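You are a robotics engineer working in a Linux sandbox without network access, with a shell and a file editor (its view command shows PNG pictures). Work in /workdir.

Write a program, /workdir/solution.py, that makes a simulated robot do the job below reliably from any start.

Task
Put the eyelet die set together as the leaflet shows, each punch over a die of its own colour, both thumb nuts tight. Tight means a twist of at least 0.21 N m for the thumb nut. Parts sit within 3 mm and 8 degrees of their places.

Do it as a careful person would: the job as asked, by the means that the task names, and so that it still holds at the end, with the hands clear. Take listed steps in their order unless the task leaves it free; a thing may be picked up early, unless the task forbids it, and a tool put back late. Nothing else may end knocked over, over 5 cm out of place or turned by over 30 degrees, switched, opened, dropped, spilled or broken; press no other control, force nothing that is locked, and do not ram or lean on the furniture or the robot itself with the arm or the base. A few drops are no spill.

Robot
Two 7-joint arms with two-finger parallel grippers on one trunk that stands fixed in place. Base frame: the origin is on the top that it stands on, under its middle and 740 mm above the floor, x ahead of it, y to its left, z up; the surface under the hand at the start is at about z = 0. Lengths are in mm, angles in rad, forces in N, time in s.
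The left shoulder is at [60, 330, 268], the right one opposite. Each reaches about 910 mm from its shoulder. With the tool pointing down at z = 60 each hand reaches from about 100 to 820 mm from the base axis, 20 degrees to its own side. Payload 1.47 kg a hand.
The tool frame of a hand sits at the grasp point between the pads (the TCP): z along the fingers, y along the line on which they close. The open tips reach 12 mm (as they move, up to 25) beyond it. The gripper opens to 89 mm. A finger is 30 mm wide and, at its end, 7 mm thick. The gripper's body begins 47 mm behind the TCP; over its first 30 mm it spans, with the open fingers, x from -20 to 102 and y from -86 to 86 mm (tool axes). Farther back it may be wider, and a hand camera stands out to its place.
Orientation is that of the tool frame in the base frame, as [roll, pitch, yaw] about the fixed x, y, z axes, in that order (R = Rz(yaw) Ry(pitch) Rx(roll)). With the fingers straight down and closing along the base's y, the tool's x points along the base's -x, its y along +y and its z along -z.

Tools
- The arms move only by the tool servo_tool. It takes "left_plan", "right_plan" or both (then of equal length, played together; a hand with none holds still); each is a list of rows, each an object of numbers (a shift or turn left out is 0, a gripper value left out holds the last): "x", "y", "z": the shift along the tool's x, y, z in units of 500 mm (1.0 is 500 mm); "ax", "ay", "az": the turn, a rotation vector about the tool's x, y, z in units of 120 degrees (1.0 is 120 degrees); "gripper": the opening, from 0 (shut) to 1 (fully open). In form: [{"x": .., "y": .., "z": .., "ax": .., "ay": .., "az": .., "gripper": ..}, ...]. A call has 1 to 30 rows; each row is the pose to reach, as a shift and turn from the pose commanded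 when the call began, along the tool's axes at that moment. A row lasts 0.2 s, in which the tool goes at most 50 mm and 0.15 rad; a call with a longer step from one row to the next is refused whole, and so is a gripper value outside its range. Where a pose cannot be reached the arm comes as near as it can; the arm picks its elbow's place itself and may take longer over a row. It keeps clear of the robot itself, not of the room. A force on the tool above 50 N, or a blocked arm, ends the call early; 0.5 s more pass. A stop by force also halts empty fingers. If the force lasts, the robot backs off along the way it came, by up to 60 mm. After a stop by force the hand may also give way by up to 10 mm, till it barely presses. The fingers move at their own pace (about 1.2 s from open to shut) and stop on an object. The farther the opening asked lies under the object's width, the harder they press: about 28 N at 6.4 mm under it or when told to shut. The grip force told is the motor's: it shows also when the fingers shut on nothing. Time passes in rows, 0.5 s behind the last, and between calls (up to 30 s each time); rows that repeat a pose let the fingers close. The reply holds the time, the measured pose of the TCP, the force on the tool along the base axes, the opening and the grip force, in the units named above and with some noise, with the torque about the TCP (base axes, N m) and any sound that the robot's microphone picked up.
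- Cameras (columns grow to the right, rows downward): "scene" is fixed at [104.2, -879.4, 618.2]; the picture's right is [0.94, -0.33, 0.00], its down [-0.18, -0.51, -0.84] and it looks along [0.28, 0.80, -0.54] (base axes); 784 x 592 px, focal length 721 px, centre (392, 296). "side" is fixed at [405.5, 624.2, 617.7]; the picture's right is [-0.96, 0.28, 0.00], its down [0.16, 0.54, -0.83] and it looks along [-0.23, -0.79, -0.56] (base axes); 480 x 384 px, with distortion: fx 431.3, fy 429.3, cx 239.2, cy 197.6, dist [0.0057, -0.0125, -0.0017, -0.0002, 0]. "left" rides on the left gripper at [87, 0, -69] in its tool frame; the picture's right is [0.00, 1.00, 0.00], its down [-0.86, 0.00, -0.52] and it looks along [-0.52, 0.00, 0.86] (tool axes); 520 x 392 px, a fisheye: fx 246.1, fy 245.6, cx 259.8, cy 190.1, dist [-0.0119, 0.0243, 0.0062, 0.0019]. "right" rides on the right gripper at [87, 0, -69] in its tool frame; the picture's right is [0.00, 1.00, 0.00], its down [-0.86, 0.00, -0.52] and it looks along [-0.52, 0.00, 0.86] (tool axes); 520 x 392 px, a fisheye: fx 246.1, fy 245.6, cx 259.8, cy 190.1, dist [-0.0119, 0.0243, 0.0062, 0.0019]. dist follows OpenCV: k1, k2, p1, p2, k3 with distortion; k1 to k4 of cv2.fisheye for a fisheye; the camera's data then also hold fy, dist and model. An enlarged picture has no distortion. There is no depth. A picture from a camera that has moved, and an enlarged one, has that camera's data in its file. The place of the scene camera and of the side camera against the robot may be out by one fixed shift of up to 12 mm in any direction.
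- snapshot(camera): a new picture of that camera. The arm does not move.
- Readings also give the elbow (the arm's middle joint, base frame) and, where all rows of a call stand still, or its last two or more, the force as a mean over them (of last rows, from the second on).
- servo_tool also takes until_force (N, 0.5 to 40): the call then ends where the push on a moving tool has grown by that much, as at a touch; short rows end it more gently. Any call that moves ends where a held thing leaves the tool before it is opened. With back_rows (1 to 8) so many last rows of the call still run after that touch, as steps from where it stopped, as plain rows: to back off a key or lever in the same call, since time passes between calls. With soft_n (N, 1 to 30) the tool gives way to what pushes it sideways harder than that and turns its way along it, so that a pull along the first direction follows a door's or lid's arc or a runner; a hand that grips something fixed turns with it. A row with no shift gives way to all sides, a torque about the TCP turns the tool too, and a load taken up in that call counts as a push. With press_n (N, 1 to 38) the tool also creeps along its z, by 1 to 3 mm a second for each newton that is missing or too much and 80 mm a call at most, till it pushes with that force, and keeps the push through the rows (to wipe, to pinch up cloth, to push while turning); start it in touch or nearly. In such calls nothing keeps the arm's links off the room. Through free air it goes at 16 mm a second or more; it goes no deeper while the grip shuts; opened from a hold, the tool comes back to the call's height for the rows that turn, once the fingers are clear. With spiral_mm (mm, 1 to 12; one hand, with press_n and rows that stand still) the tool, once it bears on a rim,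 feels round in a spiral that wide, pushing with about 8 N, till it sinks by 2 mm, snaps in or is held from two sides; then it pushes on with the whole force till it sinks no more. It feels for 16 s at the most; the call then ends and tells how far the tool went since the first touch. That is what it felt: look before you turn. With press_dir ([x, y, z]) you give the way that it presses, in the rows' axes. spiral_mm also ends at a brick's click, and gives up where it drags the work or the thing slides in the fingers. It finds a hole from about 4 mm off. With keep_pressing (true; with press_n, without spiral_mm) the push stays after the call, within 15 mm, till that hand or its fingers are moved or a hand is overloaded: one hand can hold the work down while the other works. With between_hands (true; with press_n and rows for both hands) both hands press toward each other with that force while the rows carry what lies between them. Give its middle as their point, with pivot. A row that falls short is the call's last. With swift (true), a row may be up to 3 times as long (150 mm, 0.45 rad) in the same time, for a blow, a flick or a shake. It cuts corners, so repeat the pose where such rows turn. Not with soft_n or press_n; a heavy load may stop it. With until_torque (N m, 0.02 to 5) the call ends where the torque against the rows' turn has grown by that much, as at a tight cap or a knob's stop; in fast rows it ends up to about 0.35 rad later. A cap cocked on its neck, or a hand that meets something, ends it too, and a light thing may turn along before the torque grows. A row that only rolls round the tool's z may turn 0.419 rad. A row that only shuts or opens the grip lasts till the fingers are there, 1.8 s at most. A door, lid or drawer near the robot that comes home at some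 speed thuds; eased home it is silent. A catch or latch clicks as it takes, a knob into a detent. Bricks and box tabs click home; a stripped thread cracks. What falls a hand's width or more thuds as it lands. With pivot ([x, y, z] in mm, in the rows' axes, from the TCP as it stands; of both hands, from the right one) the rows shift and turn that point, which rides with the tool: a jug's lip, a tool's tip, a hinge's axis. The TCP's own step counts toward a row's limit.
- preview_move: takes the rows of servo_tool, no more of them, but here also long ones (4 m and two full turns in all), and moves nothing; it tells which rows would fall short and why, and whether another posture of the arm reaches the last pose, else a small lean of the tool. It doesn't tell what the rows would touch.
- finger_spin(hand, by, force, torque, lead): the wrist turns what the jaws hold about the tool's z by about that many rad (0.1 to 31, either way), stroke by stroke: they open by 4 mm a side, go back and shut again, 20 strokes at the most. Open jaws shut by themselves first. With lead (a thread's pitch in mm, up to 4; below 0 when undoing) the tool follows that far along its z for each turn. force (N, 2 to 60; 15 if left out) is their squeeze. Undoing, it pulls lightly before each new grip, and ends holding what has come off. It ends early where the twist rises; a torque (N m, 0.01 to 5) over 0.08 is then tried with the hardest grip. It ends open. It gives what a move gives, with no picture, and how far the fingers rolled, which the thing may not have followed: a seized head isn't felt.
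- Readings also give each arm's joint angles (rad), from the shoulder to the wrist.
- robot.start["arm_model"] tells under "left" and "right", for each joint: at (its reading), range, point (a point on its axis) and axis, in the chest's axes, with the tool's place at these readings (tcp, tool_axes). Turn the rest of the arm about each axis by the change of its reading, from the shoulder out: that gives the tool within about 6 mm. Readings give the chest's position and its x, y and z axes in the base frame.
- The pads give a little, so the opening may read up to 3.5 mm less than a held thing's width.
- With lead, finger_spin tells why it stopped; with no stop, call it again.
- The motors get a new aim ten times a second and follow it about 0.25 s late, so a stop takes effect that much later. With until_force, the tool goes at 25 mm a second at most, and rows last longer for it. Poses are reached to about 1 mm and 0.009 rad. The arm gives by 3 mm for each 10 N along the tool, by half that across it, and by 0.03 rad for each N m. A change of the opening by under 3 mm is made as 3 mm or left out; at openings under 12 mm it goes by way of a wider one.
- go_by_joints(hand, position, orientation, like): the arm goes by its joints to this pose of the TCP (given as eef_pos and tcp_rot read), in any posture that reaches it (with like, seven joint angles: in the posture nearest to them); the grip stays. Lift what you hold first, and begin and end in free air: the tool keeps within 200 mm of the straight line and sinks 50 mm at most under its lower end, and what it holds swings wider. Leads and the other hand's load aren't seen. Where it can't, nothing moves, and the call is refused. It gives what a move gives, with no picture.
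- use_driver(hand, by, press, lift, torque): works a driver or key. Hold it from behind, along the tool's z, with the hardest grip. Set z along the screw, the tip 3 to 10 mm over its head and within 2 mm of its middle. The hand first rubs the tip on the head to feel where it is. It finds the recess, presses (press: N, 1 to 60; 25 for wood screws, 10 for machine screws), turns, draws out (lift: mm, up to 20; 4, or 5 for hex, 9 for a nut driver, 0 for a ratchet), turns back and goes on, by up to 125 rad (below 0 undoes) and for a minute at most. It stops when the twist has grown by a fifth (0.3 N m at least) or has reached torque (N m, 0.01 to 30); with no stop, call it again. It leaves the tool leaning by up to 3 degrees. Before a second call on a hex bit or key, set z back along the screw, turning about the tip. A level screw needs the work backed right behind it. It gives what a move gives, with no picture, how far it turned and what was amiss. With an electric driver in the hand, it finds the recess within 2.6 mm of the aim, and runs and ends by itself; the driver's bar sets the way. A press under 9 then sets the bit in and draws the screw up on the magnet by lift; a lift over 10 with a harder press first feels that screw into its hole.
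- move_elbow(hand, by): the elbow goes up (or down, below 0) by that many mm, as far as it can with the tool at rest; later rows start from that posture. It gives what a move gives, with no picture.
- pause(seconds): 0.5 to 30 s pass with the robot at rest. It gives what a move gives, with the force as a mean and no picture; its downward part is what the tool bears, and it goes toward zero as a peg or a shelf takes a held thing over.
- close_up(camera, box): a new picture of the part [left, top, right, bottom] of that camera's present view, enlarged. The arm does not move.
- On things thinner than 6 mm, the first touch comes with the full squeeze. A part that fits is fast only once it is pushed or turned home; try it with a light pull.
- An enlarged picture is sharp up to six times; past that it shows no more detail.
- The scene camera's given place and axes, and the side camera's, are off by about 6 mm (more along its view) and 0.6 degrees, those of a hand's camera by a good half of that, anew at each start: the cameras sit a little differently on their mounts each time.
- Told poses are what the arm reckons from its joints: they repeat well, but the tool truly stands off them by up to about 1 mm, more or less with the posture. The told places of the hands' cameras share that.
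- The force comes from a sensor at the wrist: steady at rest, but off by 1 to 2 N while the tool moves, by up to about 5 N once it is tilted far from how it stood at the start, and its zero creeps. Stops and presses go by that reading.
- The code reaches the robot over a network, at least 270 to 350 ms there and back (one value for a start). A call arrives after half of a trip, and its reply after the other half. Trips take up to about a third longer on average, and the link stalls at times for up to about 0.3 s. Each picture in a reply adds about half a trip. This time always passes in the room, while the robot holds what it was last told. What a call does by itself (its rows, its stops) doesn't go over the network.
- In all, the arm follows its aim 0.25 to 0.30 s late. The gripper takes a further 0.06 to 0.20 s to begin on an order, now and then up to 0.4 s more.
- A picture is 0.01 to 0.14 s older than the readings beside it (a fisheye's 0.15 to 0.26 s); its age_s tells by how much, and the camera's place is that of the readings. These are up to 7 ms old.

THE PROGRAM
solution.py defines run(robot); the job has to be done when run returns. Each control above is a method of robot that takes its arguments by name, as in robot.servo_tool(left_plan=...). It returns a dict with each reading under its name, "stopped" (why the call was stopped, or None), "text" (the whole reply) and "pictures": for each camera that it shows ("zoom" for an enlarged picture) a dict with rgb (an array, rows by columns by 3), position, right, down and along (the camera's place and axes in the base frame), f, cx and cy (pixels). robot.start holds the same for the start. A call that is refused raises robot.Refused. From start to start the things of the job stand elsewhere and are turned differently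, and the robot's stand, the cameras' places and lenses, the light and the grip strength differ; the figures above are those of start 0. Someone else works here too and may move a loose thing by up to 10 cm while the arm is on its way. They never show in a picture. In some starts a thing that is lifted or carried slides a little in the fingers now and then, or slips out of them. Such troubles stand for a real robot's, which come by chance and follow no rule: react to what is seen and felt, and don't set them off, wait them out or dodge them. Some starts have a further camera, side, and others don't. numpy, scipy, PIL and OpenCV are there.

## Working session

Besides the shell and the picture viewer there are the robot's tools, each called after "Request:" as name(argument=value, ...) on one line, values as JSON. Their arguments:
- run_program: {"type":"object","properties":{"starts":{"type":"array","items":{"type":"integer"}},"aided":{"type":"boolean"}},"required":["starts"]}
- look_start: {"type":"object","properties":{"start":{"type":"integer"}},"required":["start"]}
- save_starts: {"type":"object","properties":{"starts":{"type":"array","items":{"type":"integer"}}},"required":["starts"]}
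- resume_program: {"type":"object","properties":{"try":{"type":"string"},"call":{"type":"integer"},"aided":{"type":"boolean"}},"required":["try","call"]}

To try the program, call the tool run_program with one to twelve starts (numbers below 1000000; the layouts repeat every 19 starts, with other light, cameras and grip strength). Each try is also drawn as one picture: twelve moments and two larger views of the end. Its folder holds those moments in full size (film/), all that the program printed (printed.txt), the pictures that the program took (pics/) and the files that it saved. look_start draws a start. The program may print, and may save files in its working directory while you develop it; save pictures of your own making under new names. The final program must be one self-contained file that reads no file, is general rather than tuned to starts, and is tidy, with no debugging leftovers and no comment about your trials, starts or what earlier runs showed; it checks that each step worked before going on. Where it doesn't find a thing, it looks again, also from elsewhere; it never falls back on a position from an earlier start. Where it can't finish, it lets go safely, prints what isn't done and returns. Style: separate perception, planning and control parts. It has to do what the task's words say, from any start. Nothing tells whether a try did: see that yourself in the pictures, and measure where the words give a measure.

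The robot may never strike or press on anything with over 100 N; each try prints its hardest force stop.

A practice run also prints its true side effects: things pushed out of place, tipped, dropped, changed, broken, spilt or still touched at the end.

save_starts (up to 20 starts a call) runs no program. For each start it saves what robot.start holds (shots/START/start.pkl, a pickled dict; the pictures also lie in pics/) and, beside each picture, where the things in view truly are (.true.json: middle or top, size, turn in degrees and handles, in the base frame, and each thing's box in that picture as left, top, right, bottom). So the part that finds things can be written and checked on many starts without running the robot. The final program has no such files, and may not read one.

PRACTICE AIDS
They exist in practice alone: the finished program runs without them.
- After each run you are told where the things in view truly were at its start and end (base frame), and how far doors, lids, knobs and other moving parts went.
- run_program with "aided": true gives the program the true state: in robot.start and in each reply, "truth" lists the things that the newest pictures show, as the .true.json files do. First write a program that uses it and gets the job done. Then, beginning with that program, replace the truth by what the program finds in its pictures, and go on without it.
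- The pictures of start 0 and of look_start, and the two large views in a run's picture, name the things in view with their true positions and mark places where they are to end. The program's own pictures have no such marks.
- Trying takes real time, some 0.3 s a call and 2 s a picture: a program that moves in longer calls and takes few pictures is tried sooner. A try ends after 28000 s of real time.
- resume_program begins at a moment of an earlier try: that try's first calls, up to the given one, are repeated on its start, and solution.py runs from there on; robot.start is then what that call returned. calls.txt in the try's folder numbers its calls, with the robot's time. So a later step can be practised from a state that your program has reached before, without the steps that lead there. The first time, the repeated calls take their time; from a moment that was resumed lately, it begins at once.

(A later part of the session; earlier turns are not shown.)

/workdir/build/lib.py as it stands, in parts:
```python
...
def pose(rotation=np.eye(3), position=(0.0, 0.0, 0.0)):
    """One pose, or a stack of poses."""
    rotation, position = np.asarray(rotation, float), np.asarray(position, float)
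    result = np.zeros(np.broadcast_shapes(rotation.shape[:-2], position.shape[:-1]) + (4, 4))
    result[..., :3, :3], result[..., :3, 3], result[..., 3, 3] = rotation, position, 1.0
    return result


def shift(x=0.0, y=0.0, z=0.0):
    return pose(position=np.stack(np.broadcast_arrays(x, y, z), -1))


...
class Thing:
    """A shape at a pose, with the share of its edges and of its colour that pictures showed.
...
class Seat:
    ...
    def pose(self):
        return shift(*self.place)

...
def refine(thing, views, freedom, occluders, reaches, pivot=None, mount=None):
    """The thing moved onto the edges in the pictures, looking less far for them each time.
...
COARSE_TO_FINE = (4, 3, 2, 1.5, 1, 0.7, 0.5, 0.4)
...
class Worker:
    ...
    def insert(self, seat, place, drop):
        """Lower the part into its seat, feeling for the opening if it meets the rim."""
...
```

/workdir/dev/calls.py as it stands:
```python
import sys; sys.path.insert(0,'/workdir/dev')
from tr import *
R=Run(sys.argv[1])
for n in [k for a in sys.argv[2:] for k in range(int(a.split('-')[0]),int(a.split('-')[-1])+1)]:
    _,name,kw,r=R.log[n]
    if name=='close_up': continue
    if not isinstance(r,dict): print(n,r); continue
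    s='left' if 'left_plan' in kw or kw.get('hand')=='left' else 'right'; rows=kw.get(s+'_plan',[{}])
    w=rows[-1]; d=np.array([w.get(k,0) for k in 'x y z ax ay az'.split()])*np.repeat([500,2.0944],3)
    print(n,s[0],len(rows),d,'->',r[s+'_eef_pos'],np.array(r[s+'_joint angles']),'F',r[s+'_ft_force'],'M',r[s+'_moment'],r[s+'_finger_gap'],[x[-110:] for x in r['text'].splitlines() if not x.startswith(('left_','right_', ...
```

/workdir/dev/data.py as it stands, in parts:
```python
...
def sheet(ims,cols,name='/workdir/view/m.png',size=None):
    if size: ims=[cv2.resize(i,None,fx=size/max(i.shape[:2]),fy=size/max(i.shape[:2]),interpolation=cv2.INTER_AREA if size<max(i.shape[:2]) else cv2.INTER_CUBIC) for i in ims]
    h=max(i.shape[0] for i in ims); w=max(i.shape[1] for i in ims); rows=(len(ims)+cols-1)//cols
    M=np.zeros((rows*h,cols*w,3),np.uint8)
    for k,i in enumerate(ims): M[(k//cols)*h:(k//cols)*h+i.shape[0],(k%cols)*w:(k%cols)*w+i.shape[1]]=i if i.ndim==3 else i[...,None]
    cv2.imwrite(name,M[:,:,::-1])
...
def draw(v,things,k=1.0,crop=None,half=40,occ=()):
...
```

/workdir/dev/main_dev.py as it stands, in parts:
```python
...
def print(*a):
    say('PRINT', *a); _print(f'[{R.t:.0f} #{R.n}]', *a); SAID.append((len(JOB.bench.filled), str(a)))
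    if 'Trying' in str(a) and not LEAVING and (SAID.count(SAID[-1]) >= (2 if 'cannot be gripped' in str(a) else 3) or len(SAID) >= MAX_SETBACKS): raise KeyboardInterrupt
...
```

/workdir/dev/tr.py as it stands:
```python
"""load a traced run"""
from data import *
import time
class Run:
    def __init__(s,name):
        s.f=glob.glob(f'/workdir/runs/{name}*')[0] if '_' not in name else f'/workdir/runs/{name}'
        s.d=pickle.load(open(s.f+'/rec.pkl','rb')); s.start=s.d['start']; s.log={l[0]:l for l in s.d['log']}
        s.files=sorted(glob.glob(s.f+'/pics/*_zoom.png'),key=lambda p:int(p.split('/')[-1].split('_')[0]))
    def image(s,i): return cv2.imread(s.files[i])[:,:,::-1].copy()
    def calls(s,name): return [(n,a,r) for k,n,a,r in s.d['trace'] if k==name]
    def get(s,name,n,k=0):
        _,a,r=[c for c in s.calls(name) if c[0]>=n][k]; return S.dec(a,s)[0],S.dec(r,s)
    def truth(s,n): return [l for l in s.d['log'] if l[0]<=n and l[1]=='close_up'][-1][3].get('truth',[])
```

View /workdir/runs/029_start17/film.png

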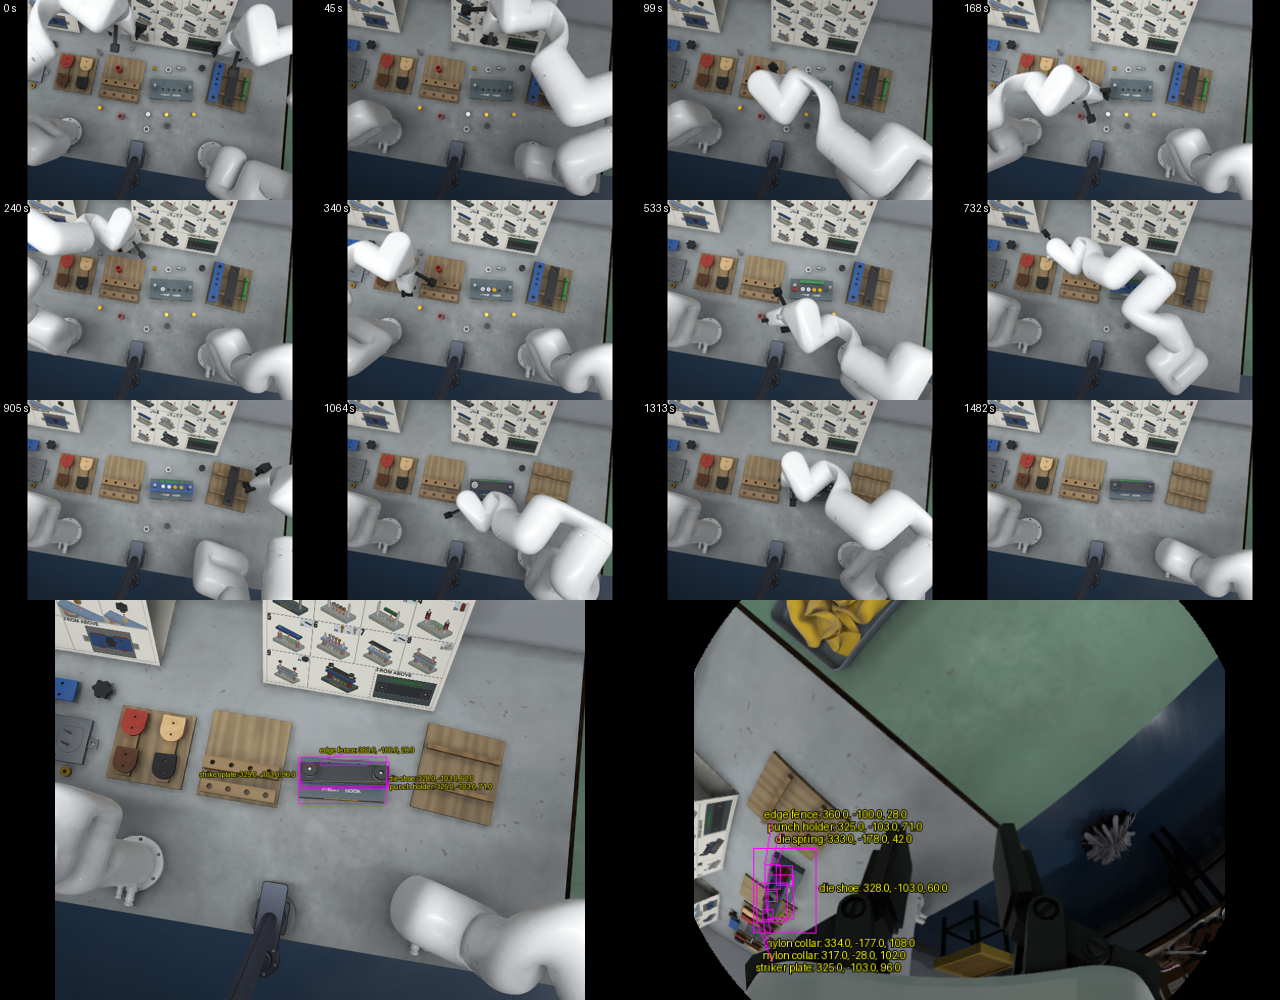

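```bash
cd /workdir; grep -v "swing" runs/029_start13/log.txt | awk -F'[# ]' '$3>=464 && $3<=612' | cut -c1-190; echo; grep -v "swing" runs/029_start17/log.txt | awk -F'[# ]' '$3>=505 && $3<=545' | cut -c1-190
```

```text
[980 #469 p177]   fit_die_set die shoe[265.3 -69.2  58.9] tilt0.1 m0.65 t0.92 e623 | d[ 0.27 -1.18 -1.13] tilt0 dyaw0.81 moved[-0.53  0.25 -1.38] 
[980 #469 p177]   fit_at_seat striker plate[266.  -71.9  92.8] tilt1.4 m0.84 t1.00 e921 | d[ 0.04 -0.87 -1.17] tilt0 dyaw-179.40 error 0.9 
[980 #469 p177] FILL collar -75
[980 #469 p177]   plan_move right c5 lean-0 held[ 0.    0.   26.55] w26.0 g2 p1 way2 gap+14 
[980 #469 p177]   plan_move left c3 lean-0 held[ 0.    0.   26.55] w26.0 g2 p0 way2 gap+14 
[980 #469 p177]   plan_move right c5 lean-0 held[ 0.    0.   26.55] w26.0 g2 p1 way2 gap+14 
[980 #469 p177]   plan_move left c3 lean-0 held[ 0.    0.   26.55] w26.0 g2 p0 way2 gap+14 
[995 #475 p180]   inspect collar[225.8  27.    5. ] tilt0.0 m0.84 t0.57 e256 | d[ 0.76 -0.98 -0.  ] tilt0 (3s)
[995 #475 p180]   plan_move left c3 lean-0 held[ 0.    0.   26.55] w26.0 g2 p1 way2 gap+14 
[1014 #481 p181] PRINT Trying again: the fingers did not close on the collar
[1017 #482 p181] look_around [225.76  27.02   5.  ]
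[1025 #488 p184] FILL collar -75
[1025 #488 p184]   plan_move right c5 lean-0 held[ 0.    0.   26.55] w26.0 g2 p1 way2 gap+14 
[1025 #488 p184]   plan_move left c4 lean-0 held[ 0.    0.   26.55] w26.0 g2 p1 way2 gap+14 
[1025 #488 p184]   plan_move right c5 lean-0 held[ 0.    0.   26.55] w26.0 g2 p1 way2 gap+14 
[1025 #488 p184]   plan_move left c3 lean-0 held[ 0.    0.   26.55] w26.0 g2 p1 way2 gap+14 
[1053 #494 p187]   inspect collar[166.4  47.1   5. ] tilt0.0 m0.86 t0.69 e274 | d[ 0.39 -0.86 -0.  ] tilt0 (2s)
[1053 #494 p187]   plan_move left c3 lean-0 held[ 0.    0.   26.55] w26.0 g2 p0 way2 gap+14 
[1068 #500 p189]   fit_in_hand collar[166.6  46.6   5.3] tilt0.8 m0.62 t0.00 e17 | d[ 0.6  -1.44  0.32] tilt0 moved[0.47 0.18 0.33] rot0.9 
[1074 #503 p190]   fit_in_hand collar[190.6 -75.7 136.7] tilt0.2 m0.65 t0.00 e22 | d[-0.4  -0.66 -0.28] tilt0 moved[-0.26 -0.02  0.3 ] rot0.2 
[1074 #504 p191]   fit_die_set die shoe[265.4 -68.8  59.6] tilt0.1 m0.65 t0.64 e385 | d[ 0.4  -0.84 -0.4 ] tilt0 dyaw0.82 moved[-0.8   0.16 -0.65] 
[1079 #507 p192]   fit_in_hand collar[190.3 -75.7 132.4] tilt0.5 m0.67 t0.00 e26 | d[-0.7  -0.65 -0.56] tilt1 moved[-0.14  0.03  0.08] rot0.2 
[1079 #508 p193]   fit_die_set die shoe[265.  -68.7  59. ] tilt0.1 m0.76 t0.58 e421 | d[-0.04 -0.69 -0.99] tilt0 dyaw0.77 moved[-0.41 -0.1  -1.24] 
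[1086 #510 p193]   insert drop 0.3 at[ 0.76 -0.64  1.14] F[-0.2  0.4  2. ] 
[1094 #516 p195]   fit_die_set die shoe[265.4 -68.7  59.7] tilt0.2 m0.81 t0.25 e727 | d[ 0.37 -0.72 -0.29] tilt0 dyaw0.84 moved[ 0.31  0.3  -0.54] (2s)
[1094 #516 p195]   fit_at_seat collar[191.  -75.  103.6] tilt0.4 m0.97 t0.89 e248 | d[-0.04 -0.98  0.63] tilt0 error 1.2 
[1094 #516 p195] FILL collar 75
[1094 #516 p195]   plan_move right c5 lean-0 held[ 0.    0.   26.55] w26.0 g2 p1 way2 gap+14 
[1094 #516 p195]   plan_move left c3 lean-0 held[ 0.    0.   26.55] w26.0 g2 p1 way2 gap+14 
[1107 #522 p198]   inspect collar[291.   34.5   5. ] tilt0.0 m0.86 t0.82 e288 | d[ 0.01 -0.5  -0.  ] tilt0 (3s)
[1107 #522 p198]   plan_move left c3 lean-0 held[ 0.    0.   26.55] w26.0 g2 p0 way2 gap+14 
[1123 #528 p200]   fit_in_hand collar[290.9  35.5   4.6] tilt0.3 m0.81 t0.00 e43 | d[-0.09 -0.51 -0.39] tilt0 moved[-1.28  0.17 -0.17] rot0.1 
[1129 #531 p201]   fit_in_hand collar[339.7 -68.6 136.2] tilt0.2 m0.74 t0.03 e37 | d[-0.33 -1.55 -0.83] tilt0 moved[ 0.    0.02 -0.05] rot0.1 
[1129 #532 p202]   fit_die_set die shoe[265.6 -69.7  59.8] tilt0.1 m0.69 t0.51 e259 | d[ 0.62 -1.68 -0.22] tilt0 dyaw0.46 moved[ 0.44 -1.09 -0.47] 
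[1134 #535 p203]   fit_in_hand collar[340.7 -68.8 132.8] tilt0.4 m0.76 t0.04 e42 | d[-0.35 -0.76 -0.22] tilt0 moved[ 0.03 -0.01 -0.02] rot0.0 
[1134 #536 p204]   fit_die_set die shoe[270.2 -69.1  59.7] tilt0.1 m0.62 t0.88 e261 | d[ 5.23 -1.13 -0.33] tilt0 dyaw0.62 moved[ 4.62  0.55 -0.58] 
[1141 #538 p204]    stop: stopped in row 10 (left hand): the force on the tool changed by as much as was asked; the  [346.2 -68.1 132.5] F [-0.1, 0.7, 0.8] M [-0.04, 0.01, 0.02] gap 25.9 []
[1146 #541 p204]    stop: stopped in row 4 (left hand): the force on the tool changed by as much as was asked; the c [346.  -68.2 132.7] F [0.3, 0.2, 1.1] M [-0.02, 0.05, 0.02] gap 25.9 []
[1150 #544 p204]    stop: stopped in row 4 (left hand): the force on the tool changed by as much as was asked; the c [346.2 -67.7 132.3] F [-2.9, 1.1, 1.2] M [-0.01, 0.06, 0.01] gap 25.9 []
[1154 #547 p204]    stop: stopped in row 4 (left hand): the force on the tool changed by as much as was asked; the c [346.1 -69.1 132.7] F [-3.2, 0.1, 1.1] M [-0.02, 0.05, 0.03] gap 25.9 []
[1158 #550 p204]    stop: stopped in row 4 (left hand): the force on the tool changed by as much as was asked; the c [346.2 -69.1 132.5] F [-1.0, 0.8, 1.1] M [-0.04, 0.03, 0.02] gap 25.9 []
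[1162 #553 p204]    stop: stopped in row 4 (left hand): the force on the tool changed by as much as was asked; the c [346.2 -69.3 132.5] F [-2.4, 2.1, 1.5] M [0.0, 0.08, 0.01] gap 25.9 []
[1166 #556 p204]    stop: stopped in row 4 (left hand): the force on the tool changed by as much as was asked; the c [346.1 -67.1 132.6] F [-1.9, -0.1, 0.8] M [-0.03, 0.05, 0.02] gap 25.9 []
[1171 #559 p204]    stop: stopped in row 5 (left hand): the force on the tool changed by as much as was asked; the c [346.5 -67.  132.3] F [-3.6, 0.2, 1.2] M [-0.03, 0.06, 0.02] gap 25.9 []
[1179 #565 p204]    stop: stopped in row 5 (left hand): the force on the tool changed by as much as was asked; the c [345.5 -68.6 132.7] F [0.3, 0.2, 0.7] M [-0.01, 0.04, 0.02] gap 25.9 []
[1186 #571 p204]    stop: stopped in row 5 (left hand): the force on the tool changed by as much as was asked; the c [346.4 -67.9 132.4] F [-2.7, 0.5, 1.1] M [-0.01, 0.09, 0.03] gap 25.9 []
[1194 #577 p204]    stop: stopped in row 5 (left hand): the force on the tool changed by as much as was asked; the c [346.6 -67.9 132.3] F [-1.0, 0.9, 0.7] M [-0.02, 0.08, 0.02] gap 25.9 []
[1196 #578 p204] PRINT Trying again: the collar does not go in
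[1198 #581 p205]   fit_in_hand collar[345.7 -68.6 137.2] tilt0.8 m0.76 t0.05 e43 | d[-0.34 -0.6  -0.8 ] tilt1 moved[-0.09 -0.01 -0.11] rot0.5 
[1214 #586 p205] FILL collar 75
[1214 #586 p205]   plan_move right c5 lean-0 held[ 0.    0.   26.55] w26.0 g2 p1 way2 gap+14 
[1214 #586 p205]   plan_move left c3 lean-0 held[ 0.    0.   26.55] w26.0 g2 p0 way2 gap+14 
[1227 #592 p208]   inspect collar[293.8  48.2   5. ] tilt0.0 m0.77 t0.59 e222 | d[-0.17 -0.79 -0.  ] tilt0 (3s)
[1227 #592 p208]   plan_move left c4 lean-0 held[ 0.    0.   26.55] w26.0 g2 p1 way2 gap+14 
[1244 #598 p210]   fit_in_hand collar[292.6  47.5   4.6] tilt0.4 m0.64 t0.00 e21 | d[-0.42 -0.55 -0.39] tilt0 moved[0.11 0.16 0.14] rot0.3 
[1250 #601 p211]   fit_in_hand collar[345.2 -67.3 137.2] tilt0.0 m0.79 t0.03 e46 | d[ 0.18 -0.33 -0.84] tilt0 moved[-0.08  0.04  0.05] rot0.1 
[1250 #602 p212]   fit_die_set die shoe[265.7 -69.2  59.2] tilt0.0 m0.64 t0.66 e358 | d[-0.31 -1.21 -0.77] tilt0 dyaw0.83 moved[-4.62 -0.15 -1.02] 
[1256 #605 p213]   fit_in_hand collar[341.1 -68.4 132.9] tilt0.1 m0.78 t0.03 e44 | d[ 0.14 -0.45 -0.05] tilt0 moved[-0.08 -0.03  0.11] rot0.0 
[1256 #606 p214]   fit_die_set die shoe[265.6 -69.4  59.5] tilt0.0 m0.65 t0.64 e363 | d[-0.44 -1.37 -0.49] tilt0 dyaw0.81 moved[-0.1  -0.16 -0.74] 
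[1263 #608 p214]   insert drop 0.3 at[-0.2  -0.28  0.36] F[-0.7  0.5  1. ] 

[1032 #507 p194]   fit_in_hand collar[129.8 -21.    4.9] tilt0.1 m0.76 t0.00 e40 | d[-0.19  0.05 -0.13] tilt0 moved[0.08 0.02 0.06] rot0.3 
[1040 #510 p195]   fit_in_hand collar[ 332.7 -180.1  137.5] tilt0.2 m0.82 t0.35 e67 | d[ 0.74 -1.13  0.54] tilt0 moved[0.01 0.01 0.  ] rot0.1 
[1040 #511 p196]   fit_die_set die shoe[ 329.4 -103.6   59.9] tilt0.2 m0.68 t0.45 e426 | d[ 1.42 -0.57 -0.14] tilt0 dyaw-0.20 moved[ 1.74  0.83 -0.39] 
[1044 #513 p197]   fit_in_hand collar[ 333.8 -177.7  136.7] tilt0.3 m0.85 t0.15 e62 | d[-0.18 -0.72 -0.34] tilt0 moved[ 0.02 -0.01 -0.02] rot0.0 
[1044 #514 p198]   fit_die_set die shoe[ 327.9 -103.2   60.1] tilt0.3 m0.77 t0.42 e339 | d[-0.06 -0.25  0.09] tilt0 dyaw-0.36 moved[-1.36  0.35 -0.16] 
[1047 #516 p199]   fit_in_hand collar[ 333.3 -177.8  137.1] tilt0.3 m0.89 t0.17 e69 | d[0.3  0.22 0.11] tilt0 moved[0.01 0.01 0.  ] rot0.0 
[1047 #517 p200]   fit_die_set die shoe[ 328.3 -104.    59.4] tilt0.1 m0.83 t0.53 e456 | d[ 0.3  -1.05 -0.6 ] tilt0 dyaw-0.33 moved[ 0.2  -0.94 -0.85] 
[1051 #519 p201]   fit_in_hand collar[ 333.2 -179.2  137. ] tilt0.2 m0.87 t0.24 e69 | d[ 0.22 -0.23 -0.01] tilt0 moved[ 0.03 -0.   -0.04] rot0.1 
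[1051 #520 p202]   fit_die_set die shoe[ 328.2 -104.    59.6] tilt0.2 m0.85 t0.08 e378 | d[ 0.24 -1.   -0.36] tilt0 dyaw-0.26 moved[ 0.05  0.04 -0.61] 
[1051 #520 p202] PRINT Trying again: held like this, the collar cannot go to its seat
[1054 #522 p203]   fit_in_hand collar[ 333.2 -179.2  137. ] tilt0.2 m0.88 t0.25 e71 | d[ 0.21 -0.21 -0.01] tilt0 moved[ 0.02 -0.01  0.  ] rot0.0 
[1070 #527 p203] FILL collar 75
[1070 #527 p203]   plan_move right c3 lean-0 held[ 0.    0.   26.55] w26.0 g2 p0 way2 gap+14 
[1070 #527 p203]   plan_move left c6 lean-0 held[ 0.    0.   26.55] w26.0 g2 p2 way2 gap+14 
[1080 #533 p206]   inspect collar[214.3 -16.    5. ] tilt0.0 m0.81 t0.83 e279 | d[ 0.28 -0.01 -0.  ] tilt0 (2s)
[1080 #533 p206]   plan_move right c3 lean-0 held[ 0.    0.   26.55] w26.0 g2 p0 way2 gap+14 
[1094 #539 p208]   fit_in_hand collar[214.6 -16.4   5.3] tilt0.3 m0.88 t0.00 e59 | d[ 0.56 -0.38  0.31] tilt0 moved[0.82 0.02 0.33] rot0.4 
[1100 #542 p209]   fit_in_hand collar[ 333.4 -179.   137.6] tilt0.4 m0.85 t0.04 e56 | d[ 0.44 -0.02  0.56] tilt0 moved[-0.14  0.02  0.14] rot0.1 
[1100 #543 p210]   fit_die_set die shoe[ 328.2 -103.6   61. ] tilt0.2 m0.68 t0.28 e499 | d[ 0.25 -0.58  1.04] tilt0 dyaw-0.44 moved[-0.17  0.23  0.79] 
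```

```bash
cd /workdir; cat > /tmp/v.py <<'E'
import sys; sys.path.insert(0,'/workdir/dev')
from tr import *
R=Run('029_start13')
ims=[]
for n in (532,536):
    a,r=R.get('fit_die_set',n); d,V,occ=a
    v=V[0]; ims.append(draw(v,[r],1.0,occ=occ))
    for x,y in ((0, 0), (5, 5), (5, -5), (-5, 5), (-5, -5)):
      for reach in (S.COARSE_TO_FINE,S.COARSE_TO_FINE[2:]):
        f=S.refine(S.Thing(d.shape,d.pose@S.shift(x,y)),V,S.NEARLY_FLAT,S.TRUNK+occ,reach); print(n,x,y,len(reach),f.pose[:3,3],round(f.match,2),round(f.evidence))
ims.append(R.image(180))
sheet(ims,3,size=520)
E
python3 /tmp/v.py
```

```text
532 0 0 8 [265.71 -69.6   -0.46] 0.69 258
532 0 0 6 [265.71 -69.61  -0.46] 0.69 259
532 5 5 8 [270.44 -69.4   -0.46] 0.62 214
532 5 5 6 [270.44 -63.77   0.29] 0.27 -52
532 5 -5 8 [270.44 -69.4   -0.46] 0.62 215
532 5 -5 6 [270.44 -69.4   -0.47] 0.62 215
532 -5 5 8 [265.69 -69.6   -0.47] 0.69 259
532 -5 5 6 [260.11 -64.25   0.07] 0.18 -142
532 -5 -5 8 [260.33 -69.84  -0.43] 0.51 112
532 -5 -5 6 [260.28 -69.84  -0.4 ] 0.51 112
536 0 0 8 [265.32 -69.29  -0.44] 0.68 250
536 0 0 6 [265.32 -69.29  -0.44] 0.68 249
536 5 5 8 [270.3  -69.05  -0.59] 0.62 261
536 5 5 6 [270.42 -63.65   0.87] 0.29 -42
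536 5 -5 8 [270.31 -69.06  -0.58] 0.62 261
536 5 -5 6 [270.71 -75.41  -0.07] 0.24 -91
536 -5 5 8 [265.31 -69.29  -0.45] 0.68 250
536 -5 5 6 [259.88 -64.05   0.47] 0.19 -110
536 -5 -5 8 [265.31 -69.29  -0.46] 0.68 250
536 -5 -5 6 [259.85 -75.53  -0.53] 0.15 -150
```

View /workdir/view/m.png

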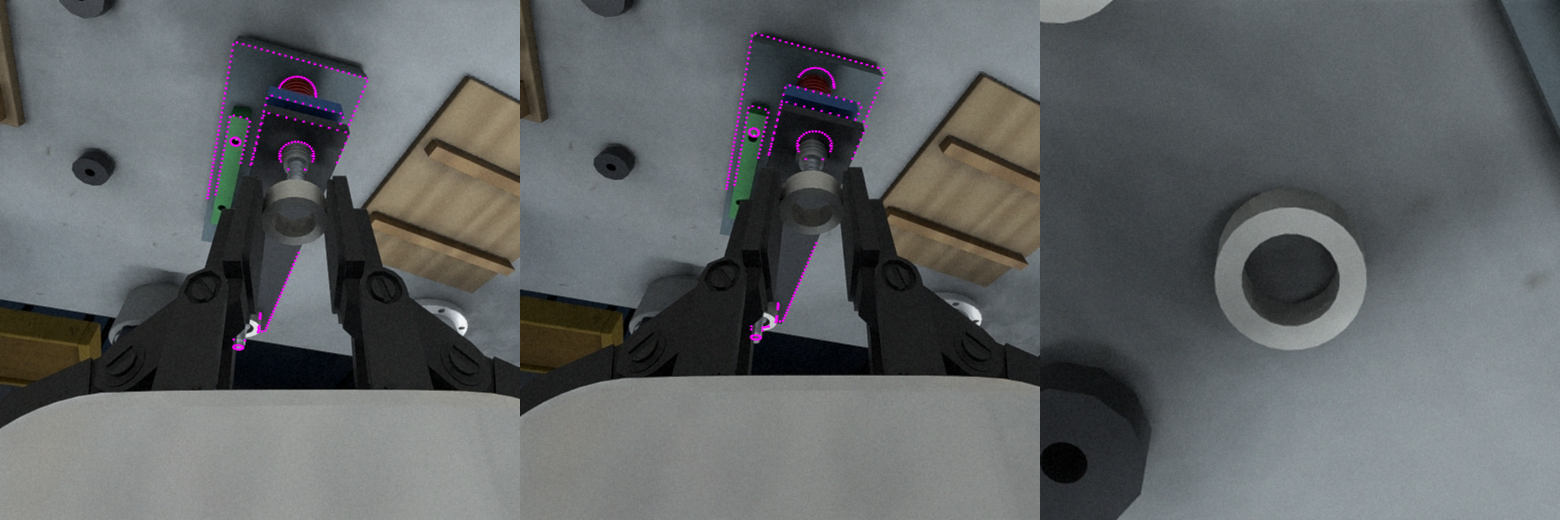

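```bash
cd /workdir; python3 dev/calls.py 029_start13 476-482 | cut -c1-250; python3 - <<'E'
import sys; sys.path.insert(0,'/workdir/dev')
from tr import *
R=Run('029_start13')
for n in range(470,490):
    r=R.log[n][3]
    print(n,R.log[n][1],r.get('t'),[(t['centre']) for t in r.get('truth') or [] if 'collar' in t['name']])
E
grep -v "swing" runs/026_start9/log.txt | awk -F'[# ]' '$3>=115 && $3<=135' | cut -c1-190;python3 dev/calls.py 026_start9 121-127 | cut -c1-250
```

```text
476 l 1 [0. 0. 0. 0. 0. 0.] -> [196.6, 11.3, 168.0] [ 1.81 -0.19 -0.53  2.38 -0.28  1.18  0.29] F [0.2, 0.4, -0.3] M [-0.03, 0.04, 0.02] 39.6 []
477 l 7 [ -0.19 -30.56  15.9   -0.25   0.12  -0.69] -> [226.0, 27.1, 159.0] [ 1.68 -0.39 -0.59  2.57 -0.27  0.92  0.82] F [0.0, 0.3, 0.6] M [-0.02, 0.0, 0.02] 39.6 []
479 l 27 [ -0.04   0.07 132.45   0.     0.    -0.  ] -> [225.9, 27.5, 26.4] [ 1.72  0.05 -0.64  2.7   0.07  0.4   0.56] F [0.3, -0.2, 0.6] M [0.06, 0.05, 0.02] 39.6 []
480 l 1 [0. 0. 0. 0. 0. 0.] -> [225.9, 27.7, 26.3] [ 1.72  0.05 -0.64  2.7   0.07  0.4   0.56] F [0.2, -0.1, 0.6] M [0.05, 0.04, 0.02] 0.0 []
481 l 1 [0. 0. 0. 0. 0. 0.] -> [225.9, 27.7, 26.3] [ 1.72  0.05 -0.64  2.7   0.07  0.4   0.56] F [0.1, -0.4, 0.4] M [0.09, 0.02, 0.02] 40.1 []
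482 l 10 [   0.65   -0.21 -129.71    0.      0.      0.  ] -> [226.3, 27.2, 155.9] [ 1.68 -0.39 -0.59  2.58 -0.28  0.9   0.83] F [0.2, 0.2, 0.4] M [0.0, 0.03, 0.02] 40.1 []
470 servo_tool 986.4 [[291.0, 35.0, 5.0], [225.0, 28.0, 5.0]]
471 close_up None [[291.0, 35.0, 5.0], [225.0, 28.0, 5.0]]
472 servo_tool 989.1 [[291.0, 35.0, 5.0], [225.0, 28.0, 5.0]]
473 close_up None [[291.0, 35.0, 5.0], [225.0, 28.0, 5.0]]
474 servo_tool 994.6 [[291.0, 35.0, 5.0], [225.0, 28.0, 5.0]]
475 close_up None [[291.0, 35.0, 5.0], [225.0, 28.0, 5.0]]
476 servo_tool 1000.4 [[291.0, 35.0, 5.0], [225.0, 28.0, 5.0]]
477 servo_tool 1002.8 [[291.0, 35.0, 5.0], [225.0, 28.0, 5.0]]
478 close_up None [[291.0, 35.0, 5.0], [225.0, 28.0, 5.0]]
479 servo_tool 1009.7 [[291.0, 35.0, 5.0], [166.0, 48.0, 5.0]]
480 servo_tool 1011.5 [[291.0, 35.0, 5.0], [166.0, 48.0, 5.0]]
481 servo_tool 1013.6 [[291.0, 35.0, 5.0], [166.0, 48.0, 5.0]]
482 servo_tool 1016.6 [[291.0, 35.0, 5.0], [166.0, 48.0, 5.0]]
483 servo_tool 1018.6 [[291.0, 35.0, 5.0], [166.0, 48.0, 5.0]]
484 close_up None [[291.0, 35.0, 5.0], [166.0, 48.0, 5.0]]
485 servo_tool 1021.8 [[291.0, 35.0, 5.0], [166.0, 48.0, 5.0]]
486 close_up None [[291.0, 35.0, 5.0], [166.0, 48.0, 5.0]]
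487 servo_tool 1024.9 [[291.0, 35.0, 5.0], [166.0, 48.0, 5.0]]
488 close_up None [[291.0, 35.0, 5.0], [166.0, 48.0, 5.0]]
489 servo_tool 1045.5 [[291.0, 35.0, 5.0], [166.0, 48.0, 5.0]]
[260 #120 p48]   inspect eyelet die[556.9 164.4  13. ] tilt0.0 m0.70 t0.60 e137 | d[-0.05 -0.64  0.  ] tilt0 (2s)
[260 #120 p48]   plan_move left c4 lean-0 held[-3.5   0.   35.99] w20.0 g2 p0 way2 gap+14 
[278 #126 p49] PRINT Trying again: the fingers did not close on the eyelet die
[281 #127 p49] look_around [556.95 164.36  13.  ]
[290 #135 p53] FILL eyelet die -13
[290 #135 p53]   plan_move right c15 lean30 held[18.5   0.   33.85] w20.0 g4 p2 way2 gap+14 (3s)
[290 #135 p53]   plan_move left c4 lean-0 held[-3.5   0.   35.99] w20.0 g2 p0 way2 gap+14 
121 l 1 [0. 0. 0. 0. 0. 0.] -> [590.5, 215.1, 169.0] [ 0.03  0.53  0.12  1.47  0.17  1.43 -0.71] F [0.3, 0.0, -0.9] M [-0.02, 0.06, 0.0] 34.3 []
122 l 17 [15.15 58.71 21.46  0.36 -0.14  1.22] -> [555.6, 161.6, 168.2] [ 0.05  0.24  0.29  1.93 -0.09  0.98 -1.65] F [-0.1, -0.2, -0.2] M [0.03, -0.03, 0.02] 34.3 []
124 l 27 [  0.39  -0.09 132.21  -0.    -0.    -0.  ] -> [555.6, 161.8, 35.8] [ 0.13  0.47  0.2   2.02 -0.15  0.66 -1.6 ] F [-0.2, -0.2, -0.3] M [0.03, -0.05, 0.0] 34.3 []
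125 l 1 [0. 0. 0. 0. 0. 0.] -> [555.5, 161.7, 35.7] [ 0.13  0.47  0.21  2.02 -0.15  0.66 -1.6 ] F [-0.2, -0.2, -0.2] M [0.03, -0.04, 0.01] 0.0 []
126 l 1 [0. 0. 0. 0. 0. 0.] -> [555.5, 161.7, 35.6] [ 0.13  0.47  0.21  2.02 -0.15  0.66 -1.6 ] F [-0.1, -0.2, -0.5] M [0.03, -0.03, 0.0] 33.9 []
127 l 10 [   0.     -0.19 -120.85    0.      0.      0.  ] -> [555.7, 160.2, 156.9] [ 0.1   0.26  0.25  1.94 -0.08  0.95 -1.65] F [0.1, -0.4, -0.8] M [0.06, 0.0, 0.01] 33.9 []
```

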